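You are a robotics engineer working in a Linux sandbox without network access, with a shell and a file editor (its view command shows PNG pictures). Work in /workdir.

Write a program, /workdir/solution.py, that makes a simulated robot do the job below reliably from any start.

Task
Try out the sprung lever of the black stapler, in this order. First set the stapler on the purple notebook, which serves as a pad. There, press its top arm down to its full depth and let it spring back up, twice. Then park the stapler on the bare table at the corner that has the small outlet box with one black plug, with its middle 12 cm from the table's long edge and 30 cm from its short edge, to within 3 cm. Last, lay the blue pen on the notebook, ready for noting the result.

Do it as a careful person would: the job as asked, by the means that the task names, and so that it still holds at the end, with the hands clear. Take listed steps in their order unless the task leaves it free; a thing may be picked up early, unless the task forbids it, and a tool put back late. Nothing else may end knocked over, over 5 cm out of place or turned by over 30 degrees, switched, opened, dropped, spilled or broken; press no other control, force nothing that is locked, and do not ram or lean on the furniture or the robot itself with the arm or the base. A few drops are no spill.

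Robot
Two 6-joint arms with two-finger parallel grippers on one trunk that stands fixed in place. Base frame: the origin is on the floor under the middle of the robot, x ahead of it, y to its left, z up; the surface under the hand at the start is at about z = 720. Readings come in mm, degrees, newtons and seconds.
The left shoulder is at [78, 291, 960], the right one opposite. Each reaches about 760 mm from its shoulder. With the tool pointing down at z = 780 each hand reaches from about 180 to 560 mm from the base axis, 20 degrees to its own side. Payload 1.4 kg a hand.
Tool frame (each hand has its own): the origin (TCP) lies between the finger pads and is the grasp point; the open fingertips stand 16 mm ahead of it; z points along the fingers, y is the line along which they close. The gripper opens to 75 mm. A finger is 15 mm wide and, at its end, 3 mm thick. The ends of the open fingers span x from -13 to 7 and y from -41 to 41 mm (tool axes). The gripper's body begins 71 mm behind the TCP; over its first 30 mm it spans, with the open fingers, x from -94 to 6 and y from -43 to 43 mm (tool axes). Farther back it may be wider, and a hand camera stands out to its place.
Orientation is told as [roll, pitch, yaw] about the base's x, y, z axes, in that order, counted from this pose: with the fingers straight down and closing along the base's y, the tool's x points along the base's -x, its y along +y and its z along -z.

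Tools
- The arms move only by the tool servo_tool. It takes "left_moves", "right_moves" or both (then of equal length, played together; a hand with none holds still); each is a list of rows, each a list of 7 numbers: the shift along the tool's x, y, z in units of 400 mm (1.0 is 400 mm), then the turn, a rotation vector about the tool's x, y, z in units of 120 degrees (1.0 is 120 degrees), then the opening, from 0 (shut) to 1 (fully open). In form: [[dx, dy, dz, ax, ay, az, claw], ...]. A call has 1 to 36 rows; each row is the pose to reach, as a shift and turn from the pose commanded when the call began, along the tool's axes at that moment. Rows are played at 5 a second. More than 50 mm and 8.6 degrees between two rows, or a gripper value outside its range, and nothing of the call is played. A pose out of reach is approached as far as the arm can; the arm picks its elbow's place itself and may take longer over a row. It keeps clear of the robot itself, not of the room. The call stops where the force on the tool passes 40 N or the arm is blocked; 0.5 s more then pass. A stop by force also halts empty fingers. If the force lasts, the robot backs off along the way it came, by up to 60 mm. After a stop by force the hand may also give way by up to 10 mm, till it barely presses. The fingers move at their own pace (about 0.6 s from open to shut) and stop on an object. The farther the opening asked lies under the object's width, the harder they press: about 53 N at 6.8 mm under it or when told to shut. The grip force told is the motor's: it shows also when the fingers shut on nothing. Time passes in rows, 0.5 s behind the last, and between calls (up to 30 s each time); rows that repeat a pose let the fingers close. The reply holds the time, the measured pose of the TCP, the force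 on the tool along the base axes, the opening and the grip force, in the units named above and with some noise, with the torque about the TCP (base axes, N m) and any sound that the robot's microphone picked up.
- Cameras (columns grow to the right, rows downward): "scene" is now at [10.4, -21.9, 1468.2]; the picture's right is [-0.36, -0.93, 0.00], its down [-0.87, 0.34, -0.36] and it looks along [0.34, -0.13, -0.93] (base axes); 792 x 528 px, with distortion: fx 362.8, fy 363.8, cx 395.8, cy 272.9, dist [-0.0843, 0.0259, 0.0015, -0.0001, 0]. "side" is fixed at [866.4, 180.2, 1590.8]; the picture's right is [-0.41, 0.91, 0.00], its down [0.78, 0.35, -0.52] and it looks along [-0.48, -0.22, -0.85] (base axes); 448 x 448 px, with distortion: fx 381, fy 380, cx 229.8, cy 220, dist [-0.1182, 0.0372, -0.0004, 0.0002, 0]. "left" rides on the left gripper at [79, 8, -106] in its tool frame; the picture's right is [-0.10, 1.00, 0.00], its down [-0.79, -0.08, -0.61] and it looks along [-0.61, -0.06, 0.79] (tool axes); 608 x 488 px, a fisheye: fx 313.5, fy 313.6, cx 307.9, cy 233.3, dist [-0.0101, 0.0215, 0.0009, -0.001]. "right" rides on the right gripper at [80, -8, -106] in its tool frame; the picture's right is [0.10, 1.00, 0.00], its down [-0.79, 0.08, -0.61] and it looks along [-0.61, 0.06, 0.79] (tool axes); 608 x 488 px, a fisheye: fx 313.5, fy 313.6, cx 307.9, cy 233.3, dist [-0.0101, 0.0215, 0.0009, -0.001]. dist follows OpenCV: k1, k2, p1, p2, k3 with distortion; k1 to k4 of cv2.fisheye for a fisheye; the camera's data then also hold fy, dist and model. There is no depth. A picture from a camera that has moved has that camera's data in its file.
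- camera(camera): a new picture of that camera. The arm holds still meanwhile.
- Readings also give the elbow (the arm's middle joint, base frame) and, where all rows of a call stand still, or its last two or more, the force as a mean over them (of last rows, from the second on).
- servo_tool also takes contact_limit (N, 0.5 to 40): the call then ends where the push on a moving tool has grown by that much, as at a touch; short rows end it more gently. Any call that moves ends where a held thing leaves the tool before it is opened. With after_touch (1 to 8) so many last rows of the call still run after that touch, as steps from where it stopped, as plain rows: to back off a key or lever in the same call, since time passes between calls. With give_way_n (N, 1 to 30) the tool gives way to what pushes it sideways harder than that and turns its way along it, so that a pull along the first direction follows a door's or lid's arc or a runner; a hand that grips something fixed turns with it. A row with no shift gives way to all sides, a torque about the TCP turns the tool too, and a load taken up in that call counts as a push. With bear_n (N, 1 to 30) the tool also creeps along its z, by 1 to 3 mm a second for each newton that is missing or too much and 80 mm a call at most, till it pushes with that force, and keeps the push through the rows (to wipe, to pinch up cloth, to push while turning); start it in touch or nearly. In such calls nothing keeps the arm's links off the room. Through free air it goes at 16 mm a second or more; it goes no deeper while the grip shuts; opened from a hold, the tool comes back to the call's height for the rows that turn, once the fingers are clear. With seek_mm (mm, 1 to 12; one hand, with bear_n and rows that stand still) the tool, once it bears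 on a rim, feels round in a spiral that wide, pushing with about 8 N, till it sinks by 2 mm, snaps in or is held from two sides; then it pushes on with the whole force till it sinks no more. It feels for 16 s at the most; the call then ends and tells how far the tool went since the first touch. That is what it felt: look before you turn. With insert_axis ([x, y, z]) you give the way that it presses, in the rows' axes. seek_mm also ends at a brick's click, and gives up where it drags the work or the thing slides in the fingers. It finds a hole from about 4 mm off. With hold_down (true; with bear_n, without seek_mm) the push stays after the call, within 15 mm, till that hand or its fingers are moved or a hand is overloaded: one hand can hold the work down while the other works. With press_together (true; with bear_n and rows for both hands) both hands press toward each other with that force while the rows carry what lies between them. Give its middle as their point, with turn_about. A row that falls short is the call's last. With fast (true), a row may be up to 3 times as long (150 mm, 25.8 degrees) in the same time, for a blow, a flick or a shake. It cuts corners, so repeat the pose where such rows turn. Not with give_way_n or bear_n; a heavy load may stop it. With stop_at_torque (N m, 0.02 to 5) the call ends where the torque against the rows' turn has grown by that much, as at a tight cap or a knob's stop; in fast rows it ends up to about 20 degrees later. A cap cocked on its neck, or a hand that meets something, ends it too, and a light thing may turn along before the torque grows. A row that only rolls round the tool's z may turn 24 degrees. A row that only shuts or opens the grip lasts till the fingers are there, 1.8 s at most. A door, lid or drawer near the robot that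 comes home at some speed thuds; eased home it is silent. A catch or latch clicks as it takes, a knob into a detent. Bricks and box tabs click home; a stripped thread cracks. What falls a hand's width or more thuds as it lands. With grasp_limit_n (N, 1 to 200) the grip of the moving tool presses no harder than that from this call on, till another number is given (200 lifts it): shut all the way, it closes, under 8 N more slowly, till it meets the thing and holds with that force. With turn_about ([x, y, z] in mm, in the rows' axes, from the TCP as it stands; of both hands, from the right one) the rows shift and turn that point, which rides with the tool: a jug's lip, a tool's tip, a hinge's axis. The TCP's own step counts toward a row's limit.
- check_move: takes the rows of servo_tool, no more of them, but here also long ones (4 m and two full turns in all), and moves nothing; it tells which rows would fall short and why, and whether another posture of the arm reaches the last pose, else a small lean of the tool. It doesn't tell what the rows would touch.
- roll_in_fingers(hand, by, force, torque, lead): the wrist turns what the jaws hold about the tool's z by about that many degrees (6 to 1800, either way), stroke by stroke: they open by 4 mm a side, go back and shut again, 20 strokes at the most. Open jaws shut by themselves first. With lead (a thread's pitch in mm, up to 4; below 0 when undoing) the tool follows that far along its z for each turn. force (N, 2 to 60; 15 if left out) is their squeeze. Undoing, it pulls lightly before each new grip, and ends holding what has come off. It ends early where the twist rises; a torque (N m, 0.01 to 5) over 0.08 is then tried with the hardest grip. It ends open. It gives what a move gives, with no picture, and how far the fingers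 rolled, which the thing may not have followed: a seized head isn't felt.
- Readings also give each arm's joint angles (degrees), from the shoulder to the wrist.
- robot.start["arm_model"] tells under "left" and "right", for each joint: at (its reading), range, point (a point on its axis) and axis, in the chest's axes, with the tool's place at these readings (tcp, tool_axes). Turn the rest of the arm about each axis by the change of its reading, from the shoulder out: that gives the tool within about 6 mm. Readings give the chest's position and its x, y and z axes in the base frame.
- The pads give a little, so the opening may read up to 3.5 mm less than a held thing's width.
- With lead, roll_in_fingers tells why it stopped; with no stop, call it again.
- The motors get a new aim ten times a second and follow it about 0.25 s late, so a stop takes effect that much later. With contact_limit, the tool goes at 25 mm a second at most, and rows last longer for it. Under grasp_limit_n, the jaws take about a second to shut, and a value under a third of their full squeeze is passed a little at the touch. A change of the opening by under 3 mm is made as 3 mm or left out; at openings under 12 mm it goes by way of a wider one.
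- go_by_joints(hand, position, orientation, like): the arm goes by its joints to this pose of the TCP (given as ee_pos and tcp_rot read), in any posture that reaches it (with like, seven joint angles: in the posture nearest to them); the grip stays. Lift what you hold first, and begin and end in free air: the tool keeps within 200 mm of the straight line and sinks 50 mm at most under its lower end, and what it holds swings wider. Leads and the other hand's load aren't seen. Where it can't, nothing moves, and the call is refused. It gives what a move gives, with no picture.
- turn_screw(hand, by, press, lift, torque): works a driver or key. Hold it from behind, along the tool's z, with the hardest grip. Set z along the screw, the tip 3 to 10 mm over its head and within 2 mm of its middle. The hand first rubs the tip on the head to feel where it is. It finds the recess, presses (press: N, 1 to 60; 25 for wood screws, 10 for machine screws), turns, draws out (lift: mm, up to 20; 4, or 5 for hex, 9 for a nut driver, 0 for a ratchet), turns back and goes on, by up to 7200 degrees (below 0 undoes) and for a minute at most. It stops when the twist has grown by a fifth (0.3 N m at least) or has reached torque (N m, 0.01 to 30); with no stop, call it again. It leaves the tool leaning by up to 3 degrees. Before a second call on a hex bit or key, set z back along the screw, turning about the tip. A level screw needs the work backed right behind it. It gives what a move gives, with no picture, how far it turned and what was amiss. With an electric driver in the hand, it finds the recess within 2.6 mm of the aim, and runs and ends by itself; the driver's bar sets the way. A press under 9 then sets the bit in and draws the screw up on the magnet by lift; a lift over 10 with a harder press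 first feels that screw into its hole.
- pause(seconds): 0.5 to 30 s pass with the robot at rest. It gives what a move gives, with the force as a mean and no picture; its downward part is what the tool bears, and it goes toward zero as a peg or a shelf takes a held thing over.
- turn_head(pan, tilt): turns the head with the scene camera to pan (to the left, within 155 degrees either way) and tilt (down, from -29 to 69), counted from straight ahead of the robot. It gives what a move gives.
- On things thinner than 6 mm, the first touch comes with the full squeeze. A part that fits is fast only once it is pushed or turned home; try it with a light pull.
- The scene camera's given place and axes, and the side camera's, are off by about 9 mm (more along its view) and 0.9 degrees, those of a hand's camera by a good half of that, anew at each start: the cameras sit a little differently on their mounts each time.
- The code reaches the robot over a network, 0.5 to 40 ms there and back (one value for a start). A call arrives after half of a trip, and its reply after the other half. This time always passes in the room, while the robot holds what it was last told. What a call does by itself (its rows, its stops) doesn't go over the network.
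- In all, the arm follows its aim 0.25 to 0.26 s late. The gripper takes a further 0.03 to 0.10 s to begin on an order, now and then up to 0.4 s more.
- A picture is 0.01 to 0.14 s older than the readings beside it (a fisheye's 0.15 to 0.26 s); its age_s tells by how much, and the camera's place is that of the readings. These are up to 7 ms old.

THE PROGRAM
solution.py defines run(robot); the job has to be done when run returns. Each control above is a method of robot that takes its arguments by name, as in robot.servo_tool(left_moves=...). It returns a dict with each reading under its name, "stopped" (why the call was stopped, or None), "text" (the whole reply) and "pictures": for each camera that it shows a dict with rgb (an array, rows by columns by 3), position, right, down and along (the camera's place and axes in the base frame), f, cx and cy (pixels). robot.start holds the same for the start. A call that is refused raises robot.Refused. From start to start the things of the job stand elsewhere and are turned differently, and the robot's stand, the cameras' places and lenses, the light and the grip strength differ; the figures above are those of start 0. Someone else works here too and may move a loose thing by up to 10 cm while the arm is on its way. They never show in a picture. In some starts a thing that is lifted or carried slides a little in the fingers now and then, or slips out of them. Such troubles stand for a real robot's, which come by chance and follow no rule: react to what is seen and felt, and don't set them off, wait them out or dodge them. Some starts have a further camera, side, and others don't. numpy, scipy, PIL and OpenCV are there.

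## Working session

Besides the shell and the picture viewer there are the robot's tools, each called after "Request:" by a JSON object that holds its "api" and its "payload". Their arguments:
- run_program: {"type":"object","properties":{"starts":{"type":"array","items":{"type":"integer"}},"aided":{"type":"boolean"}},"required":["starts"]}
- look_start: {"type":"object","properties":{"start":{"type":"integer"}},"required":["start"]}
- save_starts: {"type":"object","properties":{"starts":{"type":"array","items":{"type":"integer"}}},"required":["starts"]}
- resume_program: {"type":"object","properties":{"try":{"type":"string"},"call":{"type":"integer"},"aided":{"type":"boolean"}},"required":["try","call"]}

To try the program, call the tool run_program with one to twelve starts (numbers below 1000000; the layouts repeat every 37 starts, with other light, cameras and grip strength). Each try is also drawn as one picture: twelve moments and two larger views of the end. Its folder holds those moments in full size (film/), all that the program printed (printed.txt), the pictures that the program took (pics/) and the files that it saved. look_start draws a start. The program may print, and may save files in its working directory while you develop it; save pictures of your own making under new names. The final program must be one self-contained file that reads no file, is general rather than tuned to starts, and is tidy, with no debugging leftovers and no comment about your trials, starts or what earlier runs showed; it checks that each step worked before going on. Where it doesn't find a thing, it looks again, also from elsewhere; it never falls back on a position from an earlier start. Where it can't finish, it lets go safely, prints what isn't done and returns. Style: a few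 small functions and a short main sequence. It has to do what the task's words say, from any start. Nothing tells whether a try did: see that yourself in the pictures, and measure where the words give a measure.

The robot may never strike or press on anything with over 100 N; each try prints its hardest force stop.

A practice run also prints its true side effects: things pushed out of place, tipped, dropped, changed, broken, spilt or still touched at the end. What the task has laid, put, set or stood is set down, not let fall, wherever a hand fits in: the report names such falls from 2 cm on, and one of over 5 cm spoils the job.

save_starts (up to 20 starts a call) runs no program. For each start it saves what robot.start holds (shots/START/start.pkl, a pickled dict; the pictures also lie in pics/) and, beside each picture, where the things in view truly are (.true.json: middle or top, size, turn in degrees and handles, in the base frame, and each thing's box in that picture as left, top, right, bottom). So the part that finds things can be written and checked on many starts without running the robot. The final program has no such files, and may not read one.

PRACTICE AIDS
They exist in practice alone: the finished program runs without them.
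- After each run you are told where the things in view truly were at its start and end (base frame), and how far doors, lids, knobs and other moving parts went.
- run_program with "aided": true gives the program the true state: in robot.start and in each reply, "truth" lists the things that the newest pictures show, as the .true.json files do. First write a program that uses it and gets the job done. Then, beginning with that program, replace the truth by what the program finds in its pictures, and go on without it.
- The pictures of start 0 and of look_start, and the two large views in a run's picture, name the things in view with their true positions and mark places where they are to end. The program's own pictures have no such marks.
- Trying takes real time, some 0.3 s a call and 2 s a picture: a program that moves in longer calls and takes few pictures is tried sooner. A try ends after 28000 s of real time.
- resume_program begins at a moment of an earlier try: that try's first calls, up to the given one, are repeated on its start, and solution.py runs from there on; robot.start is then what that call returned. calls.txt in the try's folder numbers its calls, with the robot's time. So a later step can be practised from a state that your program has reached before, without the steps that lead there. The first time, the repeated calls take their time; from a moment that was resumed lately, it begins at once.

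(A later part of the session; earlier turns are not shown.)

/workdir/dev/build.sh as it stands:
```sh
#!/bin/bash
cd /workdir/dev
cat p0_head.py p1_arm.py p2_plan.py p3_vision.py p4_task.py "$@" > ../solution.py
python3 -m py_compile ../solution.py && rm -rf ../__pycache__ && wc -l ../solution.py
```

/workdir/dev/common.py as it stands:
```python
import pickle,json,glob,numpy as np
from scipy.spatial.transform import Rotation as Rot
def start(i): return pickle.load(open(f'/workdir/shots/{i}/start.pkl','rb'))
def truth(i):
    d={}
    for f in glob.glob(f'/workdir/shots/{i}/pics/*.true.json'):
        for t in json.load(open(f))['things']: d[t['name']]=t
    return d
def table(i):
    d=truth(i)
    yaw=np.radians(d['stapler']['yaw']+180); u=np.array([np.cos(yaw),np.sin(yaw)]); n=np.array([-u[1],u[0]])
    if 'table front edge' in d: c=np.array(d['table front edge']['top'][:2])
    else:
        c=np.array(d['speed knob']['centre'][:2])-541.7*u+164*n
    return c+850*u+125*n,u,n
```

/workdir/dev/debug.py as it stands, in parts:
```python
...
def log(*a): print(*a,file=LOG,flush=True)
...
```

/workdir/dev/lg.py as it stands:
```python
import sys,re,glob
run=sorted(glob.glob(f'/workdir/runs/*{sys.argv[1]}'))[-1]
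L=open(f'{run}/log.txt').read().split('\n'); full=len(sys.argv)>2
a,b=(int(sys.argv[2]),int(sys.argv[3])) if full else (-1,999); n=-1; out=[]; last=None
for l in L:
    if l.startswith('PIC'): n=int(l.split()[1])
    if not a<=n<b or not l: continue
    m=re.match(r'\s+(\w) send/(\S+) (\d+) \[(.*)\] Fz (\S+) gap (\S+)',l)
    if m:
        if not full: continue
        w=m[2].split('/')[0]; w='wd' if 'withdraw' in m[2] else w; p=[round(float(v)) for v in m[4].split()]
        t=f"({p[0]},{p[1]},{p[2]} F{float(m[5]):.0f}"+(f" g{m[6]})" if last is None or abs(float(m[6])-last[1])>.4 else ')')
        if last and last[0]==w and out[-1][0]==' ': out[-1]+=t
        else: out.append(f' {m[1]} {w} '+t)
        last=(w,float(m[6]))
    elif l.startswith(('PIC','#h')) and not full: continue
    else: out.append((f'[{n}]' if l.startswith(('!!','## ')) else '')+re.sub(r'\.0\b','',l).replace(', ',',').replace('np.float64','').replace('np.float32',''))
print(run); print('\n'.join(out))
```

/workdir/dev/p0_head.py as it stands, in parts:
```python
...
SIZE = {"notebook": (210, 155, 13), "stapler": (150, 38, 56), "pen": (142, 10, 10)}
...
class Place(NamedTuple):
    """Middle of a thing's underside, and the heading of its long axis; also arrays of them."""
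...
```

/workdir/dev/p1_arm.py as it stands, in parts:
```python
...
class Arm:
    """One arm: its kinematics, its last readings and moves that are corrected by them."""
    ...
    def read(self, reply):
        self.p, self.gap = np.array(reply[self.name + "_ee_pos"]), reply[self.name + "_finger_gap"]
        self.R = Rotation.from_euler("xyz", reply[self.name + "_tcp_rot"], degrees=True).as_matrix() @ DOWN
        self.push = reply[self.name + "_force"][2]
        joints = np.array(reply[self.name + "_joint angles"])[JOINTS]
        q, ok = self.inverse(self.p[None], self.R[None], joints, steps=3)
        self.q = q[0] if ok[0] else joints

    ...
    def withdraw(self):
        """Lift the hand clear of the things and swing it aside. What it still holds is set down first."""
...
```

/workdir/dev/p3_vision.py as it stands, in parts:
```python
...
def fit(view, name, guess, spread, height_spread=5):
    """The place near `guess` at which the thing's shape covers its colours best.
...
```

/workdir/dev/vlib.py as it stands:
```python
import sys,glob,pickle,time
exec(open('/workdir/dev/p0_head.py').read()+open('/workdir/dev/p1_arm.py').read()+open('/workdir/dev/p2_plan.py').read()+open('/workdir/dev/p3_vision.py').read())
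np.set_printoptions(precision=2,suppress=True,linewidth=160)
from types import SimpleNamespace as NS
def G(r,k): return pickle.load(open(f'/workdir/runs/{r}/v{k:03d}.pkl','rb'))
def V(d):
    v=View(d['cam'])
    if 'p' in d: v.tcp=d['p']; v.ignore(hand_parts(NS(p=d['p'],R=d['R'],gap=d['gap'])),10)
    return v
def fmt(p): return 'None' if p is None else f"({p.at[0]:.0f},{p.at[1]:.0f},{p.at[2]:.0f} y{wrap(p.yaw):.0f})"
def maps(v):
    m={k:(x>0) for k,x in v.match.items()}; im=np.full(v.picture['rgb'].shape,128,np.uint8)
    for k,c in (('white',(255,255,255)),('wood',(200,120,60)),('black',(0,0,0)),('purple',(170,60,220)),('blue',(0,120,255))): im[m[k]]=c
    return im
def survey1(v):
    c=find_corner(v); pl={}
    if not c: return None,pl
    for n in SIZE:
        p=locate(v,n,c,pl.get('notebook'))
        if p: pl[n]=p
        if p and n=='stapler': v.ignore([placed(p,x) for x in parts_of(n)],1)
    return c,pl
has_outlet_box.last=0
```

```bash
cd /workdir/dev && python3 lg.py 019_start17 26 29 | cut -c1-400; cat t_head.py; python3 - <<'E'
import sys; sys.path.insert(0,'/workdir/dev')
from vlib import *
ims=[]
for k in (26,27,28,46):
    d=G('019_start17',k); ims.append(d['cam']['rgb'])
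cv2.imwrite('/tmp/a.png',cv2.resize(np.hstack([i for i in ims if i.shape==ims[0].shape or 1][1:]),None,fx=.7,fy=.7)[...,::-1])
E
```

```text
/workdir/runs/019_start17
PIC 26 scene all_views survey
# survey notebook(277,-172,720 y45)[0.73] stapler(265,-182,733 y50)[0.83,0.29] pen(530,152,720 y-23)[0.56,0.25] park [442.5 -10.1] bias [ -6.  -41.5] [16.6 -6.6] [183. 333.] o1 perr 247
[26]## STEP park the stapler presses 2
# plan stapler ('left',[180,36,0,8],'(443,-10,720 y84)',43)
 l swing (305,-190,906 F1 g75.1)
 l move (299,-171,832 F0)
PIC 27 left first_look g
# fit stapler (259,-223,733 y50)->(261,-221,733 y48) s7338 c0.87 [ 7.7  1.9 11.3]
# fit stapler (259,-223,733 y-130)->(257,-230,733 y-133) s7093 c0.83 [3.6 1.9 5.7]
 l move (265,-219,822 F-0)(268,-211,816 F1)
PIC 28 left next_look g
# fit stapler (261,-221,733 y48)->(261,-224,733 y48) s13468 c0.81 [ 5.8  3.  16.3]
 l move (268,-222,825 F1 g58.9)(264,-217,818 F-0)(268,-218,815 F-1)
 l sink (266,-215,805 F-0)(267,-218,805 F0)(266,-217,796 F1)(266,-218,791 F1)(266,-217,784 F2)(266,-219,781 F2)(265,-218,774 F3)(265,-218,773 F5)(265,-219,773 F6)
[28]!! pick_up the fingers came down on something
 l wd (265,-217,831 F-2)(286,530,1004 F1 g75.1)
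from vlib import *
from common import table,start,truth
from multiprocessing import Pool
def job(a):
    tag,i,cam=a; v=View(cam); find_corner.last=np.zeros(2); locate.last.clear(); c,pl=survey1(v); C,u,n=table(i%37)
    if not c: return f'{tag} NO CORNER'
    goal=C-300*u-120*n; ang=np.degrees(np.arccos(min(1,-c.along[:2]@u)))
    top=lambda n:'/'.join(f'{x:.2f}'[1:] for x in sorted(locate.last[n])[::-1][:2])
    return f"{tag} d{(c.parking()[:2]-goal).round()} a{ang:.0f} L{find_corner.last} "+' '.join(n[0]+top(n) for n in SIZE)+('' if len(pl)==3 else ' MISSING')
if __name__=='__main__':
    J=[]
    for r in sorted(glob.glob(f'/workdir/runs/{sys.argv[1]}')):
        fs=[f for f in sorted(glob.glob(r+'/v*.pkl'))]; ds=[(f,pickle.load(open(f,'rb'))) for f in fs]
        ds=[(f,d) for f,d in ds if d['camera']=='scene' and d['who'][0]=='all_views' and abs(d['cam']['along'][1])<.1 and d['cam']['along'][2]>-.9]
        for f,d in (ds[:1]+ds[1:2]+ds[-1:] if len(sys.argv)<3 else ds[:1]): J.append((r.split('/')[-1]+f[-8:-4],int(r.split('start')[1]),d['cam']))
    for l in Pool(8).map(job,J): print(l)
```

View /tmp/a.png

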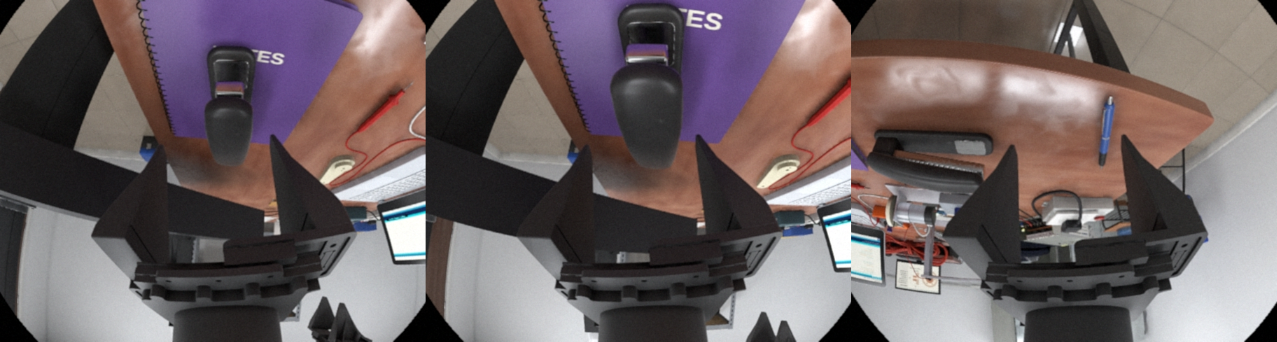

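```bash
cd /workdir/dev && cat > t_dz.py <<'E'
from vlib import *
import re,os
from multiprocessing import Pool
def job(a):
    r,k,name,zend,F=a; d=G(r,k); v=V(d); e=Place(*d['expected']); out=[]
    for hs in (5,14):
        m=fit(v,name,e,10,height_spread=hs); out+=[fit.last[5],m.middle[2]-e.at[2]-SIZE[name][2]/2]
    R=d['R']; tip=min((R@[x,0,16])[2] for x in (7,-8))
    nominal=(733+41 if name=='stapler' else 720)-tip
    return name,r,d['arm'][0],zend-nominal,F,*out
J=[]
for run in sorted(glob.glob('/workdir/runs/01[6789]_*')):
    r=os.path.basename(run); L=open(run+'/log.txt').read().split('\n'); pen=False
    for i,l in enumerate(L):
        if l.startswith('PIC'): n=int(l.split()[1])
        if l.startswith('# plan'): pen=' pen ' in l
        if 'send/sink/' in l and 'send/sink/' not in L[i+1]:
            m=re.search(r'\[(.*)\] Fz (\S+)',l); z=float(m[1].split()[2])
            if 'press_once' in l: J.append((r,n,'stapler',z,float(m[2])))
            elif pen and 'pick_up' in l: J.append((r,n,'pen',z,float(m[2])))
res=Pool(8).map(job,J); np.set_printoptions(precision=1)
for name in ('stapler','pen'):
    A=np.array([x[3:] for x in res if x[0]==name]); print(name,len(A),'actual mean/sd',A[:,0].mean().round(1),A[:,0].std().round(1),'range',A[:,0].min().round(),A[:,0].max().round())
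    for c in range(2,6):
        b=np.polyfit(A[:,c],A[:,0],1); e=A[:,0]-A[:,c]; print('  col',c,'slope,icpt',b.round(2),'res',(A[:,0]-np.polyval(b,A[:,c])).std().round(1),'diff mean/sd/max',e.mean().round(1),e.std().round(1),np.abs(e-e.mean()).max().round())
print([(x[1][4:],round(x[3]),round(x[4]),round(x[7])) for x in res if x[0]=='pen'])
E
python3 t_dz.py
cat > x_cal.py <<'E'

def run(robot):
    arms = [Arm(robot, "left"), Arm(robot, "right")]
    for a in arms: a.withdraw()
    out=[]
    for pan,tilt in ((0,58),(-30,58),(30,58),(45,58),(-45,58),(0,69),(0,40)):
        robot.turn_head(pan=pan,tilt=tilt); out.append((pan,tilt,robot.camera(camera='scene')['pictures']['scene']))
    pickle.dump(out,open('heads.pkl','wb'))
E
./build.sh debug.py x_cal.py
```

```text
stapler 48 actual mean/sd 0.6 2.6 range -11.0 5.0
  col 2 slope,icpt [0.4 1.3] res 1.7 diff mean/sd/max 2.4 3.3 9.0
  col 3 slope,icpt [0.4 1.3] res 1.7 diff mean/sd/max 2.4 3.3 8.0
  col 4 slope,icpt [0.4 1.3] res 1.5 diff mean/sd/max 2.7 4.0 12.0
  col 5 slope,icpt [0.4 1.3] res 1.5 diff mean/sd/max 2.7 3.9 11.0
pen 23 actual mean/sd 0.7 4.8 range -8.0 11.0
  col 2 slope,icpt [0.6 1.1] res 3.0 diff mean/sd/max 1.3 3.8 11.0
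  col 3 slope,icpt [0.6 1. ] res 3.0 diff mean/sd/max 1.2 3.8 11.0
  col 4 slope,icpt [0.5 1.2] res 3.0 diff mean/sd/max 1.5 4.4 13.0
  col 5 slope,icpt [0.5 1.1] res 3.0 diff mean/sd/max 1.5 4.4 13.0
[('start10', -8, 4, -10), ('start23', 4, 5, -5), ('start9', -1, 8, 1), ('start9', -1, 7, 1), ('start1', 11, 2, 13), ('start11', 6, 3, 8), ('start2', 5, 2, 4), ('start3', -1, 4, 2), ('start4', 2, 3, 2), ('start6', -3, 10, 0), ('start12', 6, 6, 9), ('start13', -1, 4, 0), ('start14', 2, 6, -13), ('start15', -2, 2, 0), ('start41', 3, 4, 3), ('start5', -8, 5, -15), ('start7', 2, 6, 4), ('start8', 0, 5, -8), ('start16', -2, 5, -6), ('start18', 4, 4, 0), ('start19', -1, 5, -2), ('start20', 7, 5, 5), ('start5', -8, 6, -13)]
1073 ../solution.py
```

```bash
cd /workdir/dev && cat > t_down.py <<'E'
import re,os,glob,sys
for run in sorted(glob.glob(f'/workdir/runs/{sys.argv[1]}_*')):
    r=os.path.basename(run); L=open(run+'/log.txt').read().split('\n'); seq=[]
    for i,l in enumerate(L):
        if l.startswith('# plan'): pen=' pen ' in l
        if 'send/sink/put_down' in l:
            m=re.search(r'\[(.*)\] Fz (\S+)',l); seq.append((float(m[1].split()[2]),float(m[2])))
            if 'send/sink/' not in L[i+1]:
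                if pen==(len(sys.argv)>2): print(r[4:],l[2],int(seq[0][0]),len(seq),' '.join(f'{z-seq[0][0]:.0f}:{f:.0f}' for z,f in seq[-7:]))
                seq=[]
E
python3 t_down.py 019; python3 t_down.py 018 | head -12
```

```text
start16 r 774 9 -4:-0 -5:-0 -8:-0 -9:-0 -11:1 -12:2 -14:2
start16 l 767 12 -6:1 -7:1 -9:2 -10:2 -11:3 -13:1 -15:2
start17 r 777 8 -2:0 -4:1 -7:-1 -8:1 -10:1 -11:2 -13:2
start17 r 764 12 -11:-0 -14:0 -14:1 -14:1 -14:2 -15:2 -15:4
start18 r 811 10 -7:0 -10:-1 -10:0 -12:-1 -14:-0 -15:1 -17:2
start18 l 765 9 -4:-0 -6:-1 -9:0 -10:-1 -12:0 -15:-0 -16:0
start19 r 798 4 0:-0 -1:3 -1:6 -2:7
start19 l 764 9 -2:-0 -6:-1 -7:1 -8:-0 -11:-1 -12:-1 -14:-1
start20 r 778 9 -4:-1 -5:-0 -7:0 -9:1 -11:1 -13:1 -14:2
start20 r 760 10 -3:-1 -6:1 -6:0 -6:0 -7:1 -8:2 -8:2
start5 r 774 9 -4:-1 -6:0 -8:0 -9:-0 -11:1 -13:-0 -14:6
start5 l 761 12 -6:0 -10:-1 -11:-0 -12:0 -12:0 -12:1 -13:2
start5 r 763 11 -6:-0 -7:-0 -9:-0 -12:1 -12:-0 -13:-0 -13:2
start12 r 779 9 -4:0 -6:-1 -8:-1 -9:0 -11:0 -12:2 -13:3
start12 l 767 9 -4:-0 -6:-0 -6:-0 -6:0 -9:-1 -10:-1 -14:-2
start12 l 765 13 -10:-1 -11:0 -12:1 -12:0 -12:2 -12:2 -12:3
start13 r 794 10 -6:-0 -8:-0 -10:-1 -10:-0 -12:-0 -14:1 -17:1
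start13 l 766 9 -1:-1 -4:0 -7:-1 -7:-0 -12:-0 -12:-0 -14:-0
start14 r 783 7 0:-1 -1:1 -4:-1 -6:-0 -8:0 -10:0 -12:-1
start14 l 769 9 -5:-2 -5:0 -8:-0 -9:-0 -12:-1 -14:-0 -16:-0
start14 l 769 12 -10:-1 -12:-1 -13:1 -13:1 -13:2 -13:1 -13:2
start15 r 781 9 -6:-0 -7:-1 -9:-0 -11:0 -12:1 -15:0 -16:2
start15 l 770 10 -4:-0 -6:0 -8:0 -10:-0 -12:-0 -15:-1 -18:-1
start41 r 796 9 -6:-1 -6:-0 -8:0 -10:0 -12:-0 -14:-1 -16:0
start41 r 769 13 -10:0 -10:0 -11:-0 -11:2 -13:1 -13:1 -13:2
```

Request:
{"api": "run_program", "payload": {"starts": [17,18,5,42,43,44,45,47,48,49]}}

```text
start 17: the program ran to its end; ended at 20 s after 16 calls; force stops 0; side effects: none; picture: runs/020_start17/film.png
truly, at the start (base frame, mm): stapler middle [471.0, -3.0, 736.0], turned -135.0 degrees; notebook middle [298.0, -173.0, 726.0], turned -46.0 degrees; stapler arm middle [470.0, -4.0, 761.0], turned to -0.0 degrees (shut 0.0, open 9.0); table front edge top [95.0, -392.0, 720.0], turned -135.0 degrees; pen middle [569.0, 151.0, 725.0], turned -22.0 degrees; printed wheel middle [509.0, -229.0, 760.0], turned to 0.0 degrees (shut 0.0, open 360.0); test probe middle [420.0, -293.0, 726.0], turned -135.0 degrees; motor test rig middle [560.0, -178.0, 751.0], turned -135.0 degrees; speed knob middle [595.0, -125.0, 752.0], turned to 0.0 degrees (shut 0.0, open 270.0); direction switch middle [611.0, -151.0, 756.0], turned to -0.0 degrees (shut -25.0, open 25.0); USB plug middle [601.0, -244.0, 752.0], turned -141.0 degrees
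truly, at the end (base frame, mm): stapler middle [471.0, -3.0, 736.0], turned -135.0 degrees; notebook middle [298.0, -173.0, 726.0], turned -46.0 degrees; stapler arm middle [470.0, -4.0, 761.0], turned to -0.0 degrees (shut 0.0, open 9.0); table front edge top [95.0, -392.0, 720.0], turned -135.0 degrees; pen middle [569.0, 151.0, 725.0], turned -22.0 degrees; long link middle [302.0, -472.0, 728.0], turned -127.0 degrees; short link middle [175.0, -587.0, 728.0], turned -155.0 degrees; red meter lead middle [371.0, -463.0, 726.0]; insulated screwdriver middle [149.0, -549.0, 726.0], turned 135.0 degrees; space bar middle [429.0, -598.0, 739.0], slid to -0.0 (shut 0.0, open 2.0); enter key middle [338.0, -713.0, 739.0], slid to -0.0 (shut 0.0, open 2.0); laptop middle [423.0, -636.0, 729.0], turned -142.0 degrees; laptop lid middle [514.0, -756.0, 847.0], turned to 112.1 degrees (shut 0.0, open 130.0); circuit board middle [57.0, -679.0, 726.0], turned -130.0 degrees; test probe middle [420.0, -293.0, 726.0], turned -135.0 degrees; meter dial middle [562.0, -414.0, 755.0], turned to 0.0 degrees (shut 0.0, open 270.0)
truly, parts that move: stapler arm turns from 0 (shut) to 9 (open) degrees: -0 at the start, -0 to -0 on the way, -0 at the end; printed wheel turns from 0 (shut) to 360 (open) degrees: 0 at the start, 0 to 0 on the way, 0 at the end; speed knob turns from 0 (shut) to 270 (open) degrees: 0 at the start, 0 to 0 on the way, 0 at the end; direction switch turns from -25 (shut) to 25 (open) degrees: -0 at the start, -0 to -0 on the way, -0 at the end; space bar slides from 0 (shut) to 2 (open) mm: -0 at the start, -0 to -0 on the way, -0 at the end; enter key slides from 0 (shut) to 2 (open) mm: -0 at the start, -0 to -0 on the way, -0 at the end; laptop lid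 turns from 0 (shut) to 130 (open) degrees: 112.1 at the start, 112.1 to 112.1 on the way, 112.1 at the end; meter dial turns from 0 (shut) to 270 (open) degrees: 0 at the start, 0 to 0 on the way, 0 at the end

start 18: the program ran to its end; ended at 20 s after 16 calls; force stops 0; side effects: none; picture: runs/020_start18/film.png
truly, at the start (base frame, mm): stapler middle [511.0, 3.0, 736.0], turned -135.0 degrees; notebook middle [293.0, -105.0, 726.0], turned -14.0 degrees; stapler arm middle [510.0, 2.0, 761.0], turned to -0.0 degrees (shut 0.0, open 9.0); pen middle [648.0, 244.0, 725.0], turned 97.0 degrees; test probe middle [420.0, -222.0, 726.0], turned -135.0 degrees; printed wheel middle [509.0, -158.0, 760.0], turned to 0.0 degrees (shut 0.0, open 360.0); motor test rig middle [560.0, -107.0, 751.0], turned -135.0 degrees; USB cable middle [519.0, -277.0, 735.0]; speed knob middle [595.0, -54.0, 752.0], turned to 0.0 degrees (shut 0.0, open 270.0); USB plug middle [601.0, -173.0, 752.0], turned -141.0 degrees; long link middle [302.0, -401.0, 728.0], turned -127.0 degrees; red meter lead middle [371.0, -392.0, 726.0]; black meter lead middle [622.0, -141.0, 732.0]; meter dial middle [562.0, -344.0, 755.0], turned to 0.0 degrees (shut 0.0, open 270.0); wire connector middle [672.0, -290.0, 881.0], turned -147.0 degrees; multimeter middle [576.0, -356.0, 741.0], turned -131.0 degrees
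truly, at the end (base frame, mm): stapler middle [511.0, 3.0, 736.0], turned -135.0 degrees; notebook middle [293.0, -105.0, 726.0], turned -14.0 degrees; stapler arm middle [510.0, 2.0, 761.0], turned to -0.0 degrees (shut 0.0, open 9.0); pen middle [648.0, 244.0, 725.0], turned 97.0 degrees; enter key middle [338.0, -642.0, 739.0], slid to -0.0 (shut 0.0, open 2.0); space bar middle [429.0, -527.0, 739.0], slid to -0.0 (shut 0.0, open 2.0); short link middle [175.0, -516.0, 728.0], turned -155.0 degrees; long link middle [302.0, -401.0, 728.0], turned -127.0 degrees; laptop middle [423.0, -565.0, 729.0], turned -142.0 degrees; insulated screwdriver middle [149.0, -478.0, 726.0], turned 135.0 degrees; red meter lead middle [371.0, -392.0, 726.0]; laptop lid middle [514.0, -685.0, 847.0], turned to 112.1 degrees (shut 0.0, open 130.0); circuit board middle [57.0, -608.0, 726.0], turned -130.0 degrees; cross screwdriver middle [106.0, -714.0, 735.0], turned -131.0 degrees; laptop power key middle [575.0, -554.0, 739.0], slid to -0.0 (shut 0.0, open 2.0); solder dispenser middle [184.0, -770.0, 729.0], turned 145.0 degrees
truly, parts that move: stapler arm turns from 0 (shut) to 9 (open) degrees: -0 at the start, -0 to -0 on the way, -0 at the end; printed wheel turns from 0 (shut) to 360 (open) degrees: 0 at the start, 0 to 0 on the way, 0 at the end; speed knob turns from 0 (shut) to 270 (open) degrees: 0 at the start, 0 to 0 on the way, 0 at the end; meter dial turns from 0 (shut) to 270 (open) degrees: 0 at the start, 0 to 0 on the way, 0 at the end; enter key slides from 0 (shut) to 2 (open) mm: -0 at the start, -0 to -0 on the way, -0 at the end; space bar slides from 0 (shut) to 2 (open) mm: -0 at the start, -0 to -0 on the way, -0 at the end; laptop lid turns from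 0 (shut) to 130 (open) degrees: 112.1 at the start, 112.1 to 112.1 on the way, 112.1 at the end; laptop power key slides from 0 (shut) to 2 (open) mm: -0 at the start, -0 to -0 on the way, -0 at the end

start 5: the program ran to its end; ended at 18 s after 16 calls; force stops 0; side effects: none; picture: runs/020_start5/film.png
truly, at the start (base frame, mm): stapler middle [499.0, -53.0, 736.0], turned -135.0 degrees; notebook middle [260.0, -278.0, 726.0], turned -47.0 degrees; stapler arm middle [498.0, -54.0, 761.0], turned to -0.0 degrees (shut 0.0, open 9.0); table front edge top [95.0, -392.0, 720.0], turned -135.0 degrees; pen middle [569.0, 196.0, 725.0], turned -80.0 degrees; test probe middle [420.0, -293.0, 726.0], turned -135.0 degrees; printed wheel middle [509.0, -229.0, 760.0], turned to 0.0 degrees (shut 0.0, open 360.0); motor test rig middle [560.0, -178.0, 751.0], turned -135.0 degrees; USB cable middle [519.0, -347.0, 735.0]; USB plug middle [601.0, -244.0, 752.0], turned -141.0 degrees; speed knob middle [595.0, -125.0, 752.0], turned to 0.0 degrees (shut 0.0, open 270.0); long link middle [302.0, -472.0, 728.0], turned -127.0 degrees; red meter lead middle [371.0, -463.0, 726.0]; black meter lead middle [622.0, -212.0, 732.0]; meter dial middle [562.0, -414.0, 755.0], turned to 0.0 degrees (shut 0.0, open 270.0); wire connector middle [672.0, -361.0, 881.0], turned -147.0 degrees
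truly, at the end (base frame, mm): stapler middle [499.0, -53.0, 736.0], turned -135.0 degrees; notebook middle [260.0, -278.0, 726.0], turned -47.0 degrees; stapler arm middle [498.0, -54.0, 761.0], turned to -0.0 degrees (shut 0.0, open 9.0); table front edge top [95.0, -392.0, 720.0], turned -135.0 degrees; pen middle [569.0, 196.0, 725.0], turned -80.0 degrees; long link middle [302.0, -472.0, 728.0], turned -127.0 degrees; red meter lead middle [371.0, -463.0, 726.0]; insulated screwdriver middle [149.0, -549.0, 726.0], turned 135.0 degrees; short link middle [175.0, -587.0, 728.0], turned -155.0 degrees; space bar middle [429.0, -598.0, 739.0], slid to -0.0 (shut 0.0, open 2.0); laptop middle [423.0, -636.0, 729.0], turned -142.0 degrees; enter key middle [338.0, -713.0, 739.0], slid to -0.0 (shut 0.0, open 2.0); laptop lid middle [514.0, -756.0, 847.0], turned to 112.1 degrees (shut 0.0, open 130.0); test probe middle [420.0, -293.0, 726.0], turned -135.0 degrees; meter dial middle [562.0, -414.0, 755.0], turned to 0.0 degrees (shut 0.0, open 270.0); circuit board middle [57.0, -679.0, 726.0], turned -130.0 degrees
truly, parts that move: stapler arm turns from 0 (shut) to 9 (open) degrees: -0 at the start, -0 to -0 on the way, -0 at the end; printed wheel turns from 0 (shut) to 360 (open) degrees: 0 at the start, 0 to 0 on the way, 0 at the end; speed knob turns from 0 (shut) to 270 (open) degrees: 0 at the start, 0 to 0 on the way, 0 at the end; meter dial turns from 0 (shut) to 270 (open) degrees: 0 at the start, 0 to 0 on the way, 0 at the end; space bar slides from 0 (shut) to 2 (open) mm: -0 at the start, -0 to -0 on the way, -0 at the end; enter key slides from 0 (shut) to 2 (open) mm: -0 at the start, -0 to -0 on the way, -0 at the end; laptop lid turns from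 0 (shut) to 130 (open) degrees: 112.1 at the start, 112.1 to 112.1 on the way, 112.1 at the end

start 42: the program ran to its end; ended at 20 s after 16 calls; force stops 0; side effects: none; picture: runs/020_start42/film.png
truly, at the start (base frame, mm): stapler middle [499.0, -53.0, 736.0], turned -135.0 degrees; notebook middle [260.0, -278.0, 726.0], turned -47.0 degrees; stapler arm middle [498.0, -54.0, 761.0], turned to -0.0 degrees (shut 0.0, open 9.0); table front edge top [96.0, -392.0, 720.0], turned -135.0 degrees; pen middle [569.0, 196.0, 725.0], turned -80.0 degrees; printed wheel middle [509.0, -229.0, 760.0], turned to 0.0 degrees (shut 0.0, open 360.0); test probe middle [420.0, -293.0, 726.0], turned -135.0 degrees; motor test rig middle [560.0, -178.0, 751.0], turned -135.0 degrees; speed knob middle [595.0, -125.0, 752.0], turned to 0.0 degrees (shut 0.0, open 270.0); USB cable middle [519.0, -347.0, 735.0]; USB plug middle [601.0, -244.0, 752.0], turned -141.0 degrees; long link middle [302.0, -472.0, 728.0], turned -127.0 degrees; red meter lead middle [371.0, -463.0, 726.0]; black meter lead middle [622.0, -212.0, 732.0]; wire connector middle [672.0, -361.0, 881.0], turned -147.0 degrees
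truly, at the end (base frame, mm): stapler middle [499.0, -53.0, 736.0], turned -135.0 degrees; notebook middle [260.0, -278.0, 726.0], turned -47.0 degrees; stapler arm middle [498.0, -54.0, 761.0], turned to -0.0 degrees (shut 0.0, open 9.0); table front edge top [96.0, -392.0, 720.0], turned -135.0 degrees; pen middle [569.0, 196.0, 725.0], turned -80.0 degrees; long link middle [302.0, -472.0, 728.0], turned -127.0 degrees; red meter lead middle [371.0, -463.0, 726.0]; insulated screwdriver middle [149.0, -549.0, 726.0], turned 135.0 degrees; short link middle [175.0, -587.0, 728.0], turned -155.0 degrees; space bar middle [429.0, -598.0, 739.0], slid to -0.0 (shut 0.0, open 2.0); laptop middle [423.0, -636.0, 729.0], turned -142.0 degrees; enter key middle [338.0, -713.0, 739.0], slid to -0.0 (shut 0.0, open 2.0); laptop lid middle [515.0, -756.0, 847.0], turned to 112.1 degrees (shut 0.0, open 130.0); test probe middle [420.0, -293.0, 726.0], turned -135.0 degrees; meter dial middle [562.0, -414.0, 755.0], turned to 0.0 degrees (shut 0.0, open 270.0); circuit board middle [57.0, -679.0, 726.0], turned -130.0 degrees
truly, parts that move: stapler arm turns from 0 (shut) to 9 (open) degrees: -0 at the start, -0 to -0 on the way, -0 at the end; printed wheel turns from 0 (shut) to 360 (open) degrees: 0 at the start, 0 to 0 on the way, 0 at the end; speed knob turns from 0 (shut) to 270 (open) degrees: 0 at the start, 0 to 0 on the way, 0 at the end; space bar slides from 0 (shut) to 2 (open) mm: -0 at the start, -0 to -0 on the way, -0 at the end; enter key slides from 0 (shut) to 2 (open) mm: -0 at the start, -0 to -0 on the way, -0 at the end; laptop lid turns from 0 (shut) to 130 (open) degrees: 112.1 at the start, 112.1 to 112.1 on the way, 112.1 at the end; meter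 dial turns from 0 (shut) to 270 (open) degrees: 0 at the start, 0 to 0 on the way, 0 at the end

start 43: the program ran to its end; ended at 20 s after 16 calls; force stops 0; side effects: none; picture: runs/020_start43/film.png
truly, at the start (base frame, mm): stapler middle [354.0, 296.0, 736.0], turned -90.0 degrees; notebook middle [311.0, -14.0, 726.0], turned 117.0 degrees; stapler arm middle [354.0, 295.0, 761.0], turned to -0.0 degrees (shut 0.0, open 9.0); table front edge top [345.0, -210.0, 720.0], turned -90.0 degrees; pen middle [314.0, 521.0, 725.0], turned 17.0 degrees; test probe middle [504.0, 90.0, 726.0], turned -90.0 degrees; printed wheel middle [522.0, 198.0, 760.0], turned to 0.0 degrees (shut 0.0, open 360.0); speed knob middle [509.0, 332.0, 752.0], turned to 0.0 degrees (shut 0.0, open 270.0); long link middle [547.0, -120.0, 728.0], turned -82.0 degrees; motor test rig middle [522.0, 270.0, 751.0], turned -90.0 degrees; red meter lead middle [590.0, -65.0, 726.0]; USB cable middle [612.0, 121.0, 735.0]; insulated screwdriver middle [494.0, -283.0, 726.0], turned 180.0 degrees; power supply cord middle [499.0, 503.0, 735.0]; USB plug middle [598.0, 252.0, 752.0], turned -96.0 degrees; black meter lead middle [590.0, 290.0, 732.0]
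truly, at the end (base frame, mm): stapler middle [354.0, 296.0, 736.0], turned -90.0 degrees; notebook middle [311.0, -14.0, 726.0], turned 117.0 degrees; stapler arm middle [354.0, 295.0, 761.0], turned to -0.0 degrees (shut 0.0, open 9.0); table front edge top [345.0, -210.0, 720.0], turned -90.0 degrees; pen middle [314.0, 521.0, 725.0], turned 17.0 degrees; power supply plug middle [525.0, 548.0, 757.0], turned -90.0 degrees; power supply cord middle [499.0, 503.0, 735.0]; left outlet box switch middle [526.0, 612.0, 750.0], turned to 10.0 degrees (shut -10.0, open 10.0); circuit board middle [520.0, -440.0, 726.0], turned -85.0 degrees; speed knob middle [509.0, 332.0, 752.0], turned to 0.0 degrees (shut 0.0, open 270.0); motor return lead middle [548.0, 434.0, 726.0]; motor lead middle [577.0, 421.0, 726.0]; motor test rig middle [522.0, 270.0, 751.0], turned -90.0 degrees; cross screwdriver middle [630.0, -480.0, 735.0], turned -86.0 degrees; insulated screwdriver middle [494.0, -283.0, 726.0], turned 180.0 degrees; short link middle [539.0, -291.0, 728.0], turned -110.0 degrees
truly, parts that move: stapler arm turns from 0 (shut) to 9 (open) degrees: -0 at the start, -0 to -0 on the way, -0 at the end; printed wheel turns from 0 (shut) to 360 (open) degrees: 0 at the start, 0 to 0 on the way, 0 at the end; speed knob turns from 0 (shut) to 270 (open) degrees: 0 at the start, 0 to 0 on the way, 0 at the end; left outlet box switch turns from -10 (shut) to 10 (open) degrees: 10 at the start, 10 to 10 on the way, 10 at the end; direction switch turns from -25 (shut) to 25 (open) degrees: -0 at the start, -0 to -0 on the way, -0 at the end

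start 44: the program ran to its end; ended at 20 s after 16 calls; force stops 0; side effects: none; picture: runs/020_start44/film.png
truly, at the start (base frame, mm): stapler middle [558.0, -59.0, 736.0], turned -135.0 degrees; notebook middle [304.0, -314.0, 726.0], turned -49.0 degrees; stapler arm middle [557.0, -60.0, 761.0], turned to -0.0 degrees (shut 0.0, open 9.0); table front edge top [131.0, -428.0, 720.0], turned -135.0 degrees; pen middle [623.0, 97.0, 725.0], turned 115.0 degrees; printed wheel middle [545.0, -264.0, 760.0], turned to 0.0 degrees (shut 0.0, open 360.0); test probe middle [456.0, -328.0, 726.0], turned -135.0 degrees; motor test rig middle [595.0, -213.0, 751.0], turned -135.0 degrees; speed knob middle [630.0, -160.0, 752.0], turned to 0.0 degrees (shut 0.0, open 270.0); USB cable middle [554.0, -382.0, 735.0]; USB plug middle [637.0, -279.0, 752.0], turned -141.0 degrees; long link middle [337.0, -507.0, 728.0], turned -127.0 degrees
truly, at the end (base frame, mm): stapler middle [558.0, -59.0, 736.0], turned -135.0 degrees; notebook middle [304.0, -314.0, 726.0], turned -49.0 degrees; stapler arm middle [557.0, -60.0, 761.0], turned to -0.0 degrees (shut 0.0, open 9.0); table front edge top [131.0, -428.0, 720.0], turned -135.0 degrees; pen middle [623.0, 97.0, 725.0], turned 115.0 degrees; long link middle [337.0, -507.0, 728.0], turned -127.0 degrees; insulated screwdriver middle [185.0, -584.0, 726.0], turned 135.0 degrees; red meter lead middle [406.0, -498.0, 726.0]; short link middle [211.0, -622.0, 728.0], turned -155.0 degrees; space bar middle [465.0, -633.0, 739.0], slid to -0.0 (shut 0.0, open 2.0); laptop middle [458.0, -671.0, 729.0], turned -142.0 degrees; enter key middle [373.0, -748.0, 739.0], slid to -0.0 (shut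 0.0, open 2.0); test probe middle [456.0, -328.0, 726.0], turned -135.0 degrees; circuit board middle [92.0, -714.0, 726.0], turned -130.0 degrees; USB cable middle [554.0, -382.0, 735.0]; meter dial middle [597.0, -450.0, 755.0], turned to 0.0 degrees (shut 0.0, open 270.0)
truly, parts that move: stapler arm turns from 0 (shut) to 9 (open) degrees: -0 at the start, -0 to -0 on the way, -0 at the end; printed wheel turns from 0 (shut) to 360 (open) degrees: 0 at the start, 0 to 0 on the way, 0 at the end; speed knob turns from 0 (shut) to 270 (open) degrees: 0 at the start, 0 to 0 on the way, 0 at the end; space bar slides from 0 (shut) to 2 (open) mm: -0 at the start, -0 to -0 on the way, -0 at the end; enter key slides from 0 (shut) to 2 (open) mm: -0 at the start, -0 to -0 on the way, -0 at the end; meter dial turns from 0 (shut) to 270 (open) degrees: 0 at the start, 0 to 0 on the way, 0 at the end

start 45: the program ran to its end; ended at 19 s after 16 calls; force stops 0; side effects: none; picture: runs/020_start45/film.png
truly, at the start (base frame, mm): stapler middle [499.0, 2.0, 736.0], turned -135.0 degrees; notebook middle [278.0, -180.0, 726.0], turned 60.0 degrees; stapler arm middle [498.0, 1.0, 761.0], turned to -0.0 degrees (shut 0.0, open 9.0); pen middle [638.0, 134.0, 725.0], turned 39.0 degrees; printed wheel middle [509.0, -229.0, 760.0], turned to 0.0 degrees (shut 0.0, open 360.0); test probe middle [420.0, -293.0, 726.0], turned -135.0 degrees; motor test rig middle [560.0, -178.0, 751.0], turned -135.0 degrees; USB cable middle [519.0, -347.0, 735.0]; USB plug middle [601.0, -244.0, 752.0], turned -141.0 degrees; speed knob middle [595.0, -125.0, 752.0], turned to 0.0 degrees (shut 0.0, open 270.0); black meter lead middle [622.0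, -212.0, 732.0]; meter dial middle [562.0, -414.0, 755.0], turned to 0.0 degrees (shut 0.0, open 270.0); red meter lead middle [371.0, -463.0, 726.0]; wire connector middle [672.0, -361.0, 881.0], turned -147.0 degrees; long link middle [302.0, -472.0, 728.0], turned -127.0 degrees; test button middle [676.0, -184.0, 735.0], slid to -0.0 (shut 0.0, open 2.0)
truly, at the end (base frame, mm): stapler middle [499.0, 2.0, 736.0], turned -135.0 degrees; notebook middle [278.0, -180.0, 726.0], turned 60.0 degrees; stapler arm middle [498.0, 1.0, 761.0], turned to -0.0 degrees (shut 0.0, open 9.0); pen middle [638.0, 134.0, 725.0], turned 39.0 degrees; long link middle [302.0, -472.0, 728.0], turned -127.0 degrees; red meter lead middle [371.0, -463.0, 726.0]; short link middle [175.0, -587.0, 728.0], turned -155.0 degrees; insulated screwdriver middle [149.0, -549.0, 726.0], turned 135.0 degrees; space bar middle [429.0, -598.0, 739.0], slid to -0.0 (shut 0.0, open 2.0); laptop middle [423.0, -636.0, 729.0], turned -142.0 degrees; enter key middle [338.0, -713.0, 739.0], slid to -0.0 (shut 0.0, open 2.0); laptop lid middle [514.0, -756.0, 847.0], turned to 112.1 degrees (shut 0.0, open 130.0); test probe middle [420.0, -293.0, 726.0], turned -135.0 degrees; circuit board middle [57.0, -679.0, 726.0], turned -130.0 degrees; meter dial middle [562.0, -414.0, 755.0], turned to 0.0 degrees (shut 0.0, open 270.0); vial cap middle [600.0, -512.0, 757.0], turned -135.0 degrees
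truly, parts that move: stapler arm turns from 0 (shut) to 9 (open) degrees: -0 at the start, -0 to -0 on the way, -0 at the end; printed wheel turns from 0 (shut) to 360 (open) degrees: 0 at the start, 0 to 0 on the way, 0 at the end; speed knob turns from 0 (shut) to 270 (open) degrees: 0 at the start, 0 to 0 on the way, 0 at the end; meter dial turns from 0 (shut) to 270 (open) degrees: 0 at the start, 0 to 0 on the way, 0 at the end; test button slides from 0 (shut) to 2 (open) mm: -0 at the start, -0 to -0 on the way, -0 at the end; space bar slides from 0 (shut) to 2 (open) mm: -0 at the start, -0 to -0 on the way, -0 at the end; enter key slides from 0 (shut) to 2 (open) mm: -0 at the start, -0 to -0 on the way, -0 at the end; laptop lid turns from 0 (shut) to 130 (open) degrees: 112.1 at the start, 112.1 to 112.1 on the way, 112.1 at the end

start 47: the program ran to its end; ended at 20 s after 16 calls; force stops 0; side effects: none; picture: runs/020_start47/film.png
truly, at the start (base frame, mm): stapler middle [427.0, 96.0, 736.0], turned -135.0 degrees; notebook middle [289.0, -177.0, 726.0], turned -65.0 degrees; stapler arm middle [426.0, 95.0, 761.0], turned to -0.0 degrees (shut 0.0, open 9.0); table front edge top [131.0, -357.0, 720.0], turned -135.0 degrees; pen middle [595.0, 217.0, 725.0], turned 175.0 degrees; test probe middle [456.0, -257.0, 726.0], turned -135.0 degrees; printed wheel middle [545.0, -194.0, 760.0], turned to 0.0 degrees (shut 0.0, open 360.0); motor test rig middle [595.0, -143.0, 751.0], turned -135.0 degrees; speed knob middle [630.0, -90.0, 752.0], turned to 0.0 degrees (shut 0.0, open 270.0); long link middle [337.0, -436.0, 728.0], turned -127.0 degrees
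truly, at the end (base frame, mm): stapler middle [427.0, 96.0, 736.0], turned -135.0 degrees; notebook middle [289.0, -177.0, 726.0], turned -65.0 degrees; stapler arm middle [426.0, 95.0, 761.0], turned to -0.0 degrees (shut 0.0, open 9.0); table front edge top [131.0, -357.0, 720.0], turned -135.0 degrees; pen middle [595.0, 217.0, 725.0], turned 175.0 degrees; short link middle [211.0, -551.0, 728.0], turned -155.0 degrees; insulated screwdriver middle [185.0, -514.0, 726.0], turned 135.0 degrees; long link middle [337.0, -436.0, 728.0], turned -127.0 degrees; enter key middle [373.0, -678.0, 739.0], slid to -0.0 (shut 0.0, open 2.0); space bar middle [465.0, -562.0, 739.0], slid to -0.0 (shut 0.0, open 2.0); red meter lead middle [406.0, -428.0, 726.0]; laptop middle [458.0, -601.0, 729.0], turned -142.0 degrees; circuit board middle [92.0, -643.0, 726.0], turned -130.0 degrees; laptop lid middle [550.0, -720.0, 847.0], turned to 112.1 degrees (shut 0.0, open 130.0); cross screwdriver middle [142.0, -750.0, 735.0], turned -131.0 degrees; solder dispenser middle [219.0, -806.0, 729.0], turned 145.0 degrees
truly, parts that move: stapler arm turns from 0 (shut) to 9 (open) degrees: -0 at the start, -0 to -0 on the way, -0 at the end; printed wheel turns from 0 (shut) to 360 (open) degrees: 0 at the start, 0 to 0 on the way, 0 at the end; speed knob turns from 0 (shut) to 270 (open) degrees: 0 at the start, 0 to 0 on the way, 0 at the end; enter key slides from 0 (shut) to 2 (open) mm: -0 at the start, -0 to -0 on the way, -0 at the end; space bar slides from 0 (shut) to 2 (open) mm: -0 at the start, -0 to -0 on the way, -0 at the end; laptop lid turns from 0 (shut) to 130 (open) degrees: 112.1 at the start, 112.1 to 112.1 on the way, 112.1 at the end; laptop power key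 slides from 0 (shut) to 2 (open) mm: -0 at the start, -0 to -0 on the way, -0 at the end; meter dial turns from 0 (shut) to 270 (open) degrees: 0 at the start, 0 to 0 on the way, 0 at the end

start 48: the program ran to its end; ended at 18 s after 16 calls; force stops 0; side effects: none; picture: runs/020_start48/film.png
truly, at the start (base frame, mm): stapler middle [508.0, -55.0, 736.0], turned -135.0 degrees; notebook middle [317.0, -250.0, 726.0], turned 83.0 degrees; stapler arm middle [507.0, -56.0, 761.0], turned to -0.0 degrees (shut 0.0, open 9.0); table front edge top [166.0, -392.0, 720.0], turned -135.0 degrees; pen middle [745.0, 151.0, 725.0], turned 177.0 degrees; test probe middle [491.0, -293.0, 726.0], turned -135.0 degrees; printed wheel middle [580.0, -229.0, 760.0], turned to 0.0 degrees (shut 0.0, open 360.0); long link middle [373.0, -472.0, 728.0], turned -127.0 degrees; red meter lead middle [442.0, -463.0, 726.0]; USB cable middle [590.0, -347.0, 735.0]; motor test rig middle [631.0, -178.0, 751.0], turned -135.0 degrees; USB plug middle [672.0, -244.0, 752.0], turned -141.0 degrees; speed knob middle [665.0, -125.0, 752.0], turned to 0.0 degrees (shut 0.0, open 270.0); meter dial middle [633.0, -414.0, 755.0], turned to 0.0 degrees (shut 0.0, open 270.0); insulated screwdriver middle [220.0, -549.0, 726.0], turned 135.0 degrees; black meter lead middle [693.0, -212.0, 732.0]
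truly, at the end (base frame, mm): stapler middle [508.0, -55.0, 736.0], turned -135.0 degrees; notebook middle [317.0, -250.0, 726.0], turned 83.0 degrees; stapler arm middle [507.0, -56.0, 761.0], turned to -0.0 degrees (shut 0.0, open 9.0); table front edge top [166.0, -392.0, 720.0], turned -135.0 degrees; pen middle [745.0, 151.0, 725.0], turned 177.0 degrees; insulated screwdriver middle [220.0, -549.0, 726.0], turned 135.0 degrees; short link middle [246.0, -587.0, 728.0], turned -155.0 degrees; long link middle [373.0, -472.0, 728.0], turned -127.0 degrees; red meter lead middle [442.0, -463.0, 726.0]; space bar middle [500.0, -598.0, 739.0], slid to -0.0 (shut 0.0, open 2.0); enter key middle [409.0, -713.0, 739.0], slid to -0.0 (shut 0.0, open 2.0); circuit board middle [127.0, -679.0, 726.0], turned -130.0 degrees; laptop middle [493.0, -636.0, 729.0], turned -142.0 degrees; cross screwdriver middle [177.0, -785.0, 735.0], turned -131.0 degrees; laptop lid middle [585.0, -756.0, 847.0], turned to 112.1 degrees (shut 0.0, open 130.0); test probe middle [491.0, -293.0, 726.0], turned -135.0 degrees
truly, parts that move: stapler arm turns from 0 (shut) to 9 (open) degrees: -0 at the start, -0 to -0 on the way, -0 at the end; printed wheel turns from 0 (shut) to 360 (open) degrees: 0 at the start, 0 to 0 on the way, 0 at the end; speed knob turns from 0 (shut) to 270 (open) degrees: 0 at the start, 0 to 0 on the way, 0 at the end; meter dial turns from 0 (shut) to 270 (open) degrees: 0 at the start, 0 to 0 on the way, 0 at the end; space bar slides from 0 (shut) to 2 (open) mm: -0 at the start, -0 to -0 on the way, -0 at the end; enter key slides from 0 (shut) to 2 (open) mm: -0 at the start, -0 to -0 on the way, -0 at the end; laptop lid turns from 0 (shut) to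 130 (open) degrees: 112.1 at the start, 112.1 to 112.1 on the way, 112.1 at the end

start 49: the program ran to its end; ended at 19 s after 16 calls; force stops 0; side effects: none; picture: runs/020_start49/film.png
truly, at the start (base frame, mm): stapler middle [424.0, -41.0, 736.0], turned -135.0 degrees; notebook middle [325.0, -252.0, 726.0], turned 33.0 degrees; stapler arm middle [423.0, -42.0, 761.0], turned to -0.0 degrees (shut 0.0, open 9.0); table front edge top [131.0, -428.0, 720.0], turned -135.0 degrees; pen middle [564.0, 66.0, 725.0], turned -46.0 degrees; test probe middle [456.0, -328.0, 726.0], turned -135.0 degrees; printed wheel middle [545.0, -264.0, 760.0], turned to 0.0 degrees (shut 0.0, open 360.0); motor test rig middle [595.0, -214.0, 751.0], turned -135.0 degrees; USB cable middle [554.0, -383.0, 735.0]; speed knob middle [630.0, -160.0, 752.0], turned to 0.0 degrees (shut 0.0, open 270.0); USB plug middle [637.0, -279.0, 752.0], turned -141.0 degrees; direction switch middle [646.0, -187.0, 756.0], turned to -0.0 degrees (shut -25.0, open 25.0); long link middle [337.0, -507.0, 728.0], turned -127.0 degrees; red meter lead middle [406.0, -498.0, 726.0]; black meter lead middle [657.0, -247.0, 732.0]; meter dial middle [597.0, -450.0, 755.0], turned to 0.0 degrees (shut 0.0, open 270.0)
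truly, at the end (base frame, mm): stapler middle [424.0, -41.0, 736.0], turned -135.0 degrees; notebook middle [325.0, -252.0, 726.0], turned 33.0 degrees; stapler arm middle [423.0, -42.0, 761.0], turned to -0.0 degrees (shut 0.0, open 9.0); table front edge top [131.0, -428.0, 720.0], turned -135.0 degrees; pen middle [564.0, 66.0, 725.0], turned -46.0 degrees; long link middle [337.0, -507.0, 728.0], turned -127.0 degrees; insulated screwdriver middle [185.0, -584.0, 726.0], turned 135.0 degrees; short link middle [210.0, -622.0, 728.0], turned -155.0 degrees; red meter lead middle [406.0, -498.0, 726.0]; space bar middle [464.0, -633.0, 739.0], slid to -0.0 (shut 0.0, open 2.0); laptop middle [458.0, -672.0, 729.0], turned -142.0 degrees; enter key middle [373.0, -748.0, 739.0], slid to -0.0 (shut 0.0, open 2.0); test probe middle [456.0, -328.0, 726.0], turned -135.0 degrees; circuit board middle [92.0, -714.0, 726.0], turned -130.0 degrees; laptop lid middle [550.0, -791.0, 847.0], turned to 112.1 degrees (shut 0.0, open 130.0); meter dial middle [597.0, -450.0, 755.0], turned to 0.0 degrees (shut 0.0, open 270.0)
truly, parts that move: stapler arm turns from 0 (shut) to 9 (open) degrees: -0 at the start, -0 to -0 on the way, -0 at the end; printed wheel turns from 0 (shut) to 360 (open) degrees: 0 at the start, 0 to 0 on the way, 0 at the end; speed knob turns from 0 (shut) to 270 (open) degrees: 0 at the start, 0 to 0 on the way, 0 at the end; direction switch turns from -25 (shut) to 25 (open) degrees: -0 at the start, -0 to -0 on the way, -0 at the end; meter dial turns from 0 (shut) to 270 (open) degrees: 0 at the start, 0 to 0 on the way, 0 at the end; space bar slides from 0 (shut) to 2 (open) mm: -0 at the start, -0 to -0 on the way, -0 at the end; enter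 key slides from 0 (shut) to 2 (open) mm: -0 at the start, -0 to -0 on the way, -0 at the end; laptop lid turns from 0 (shut) to 130 (open) degrees: 112.1 at the start, 112.1 to 112.1 on the way, 112.1 at the end
```

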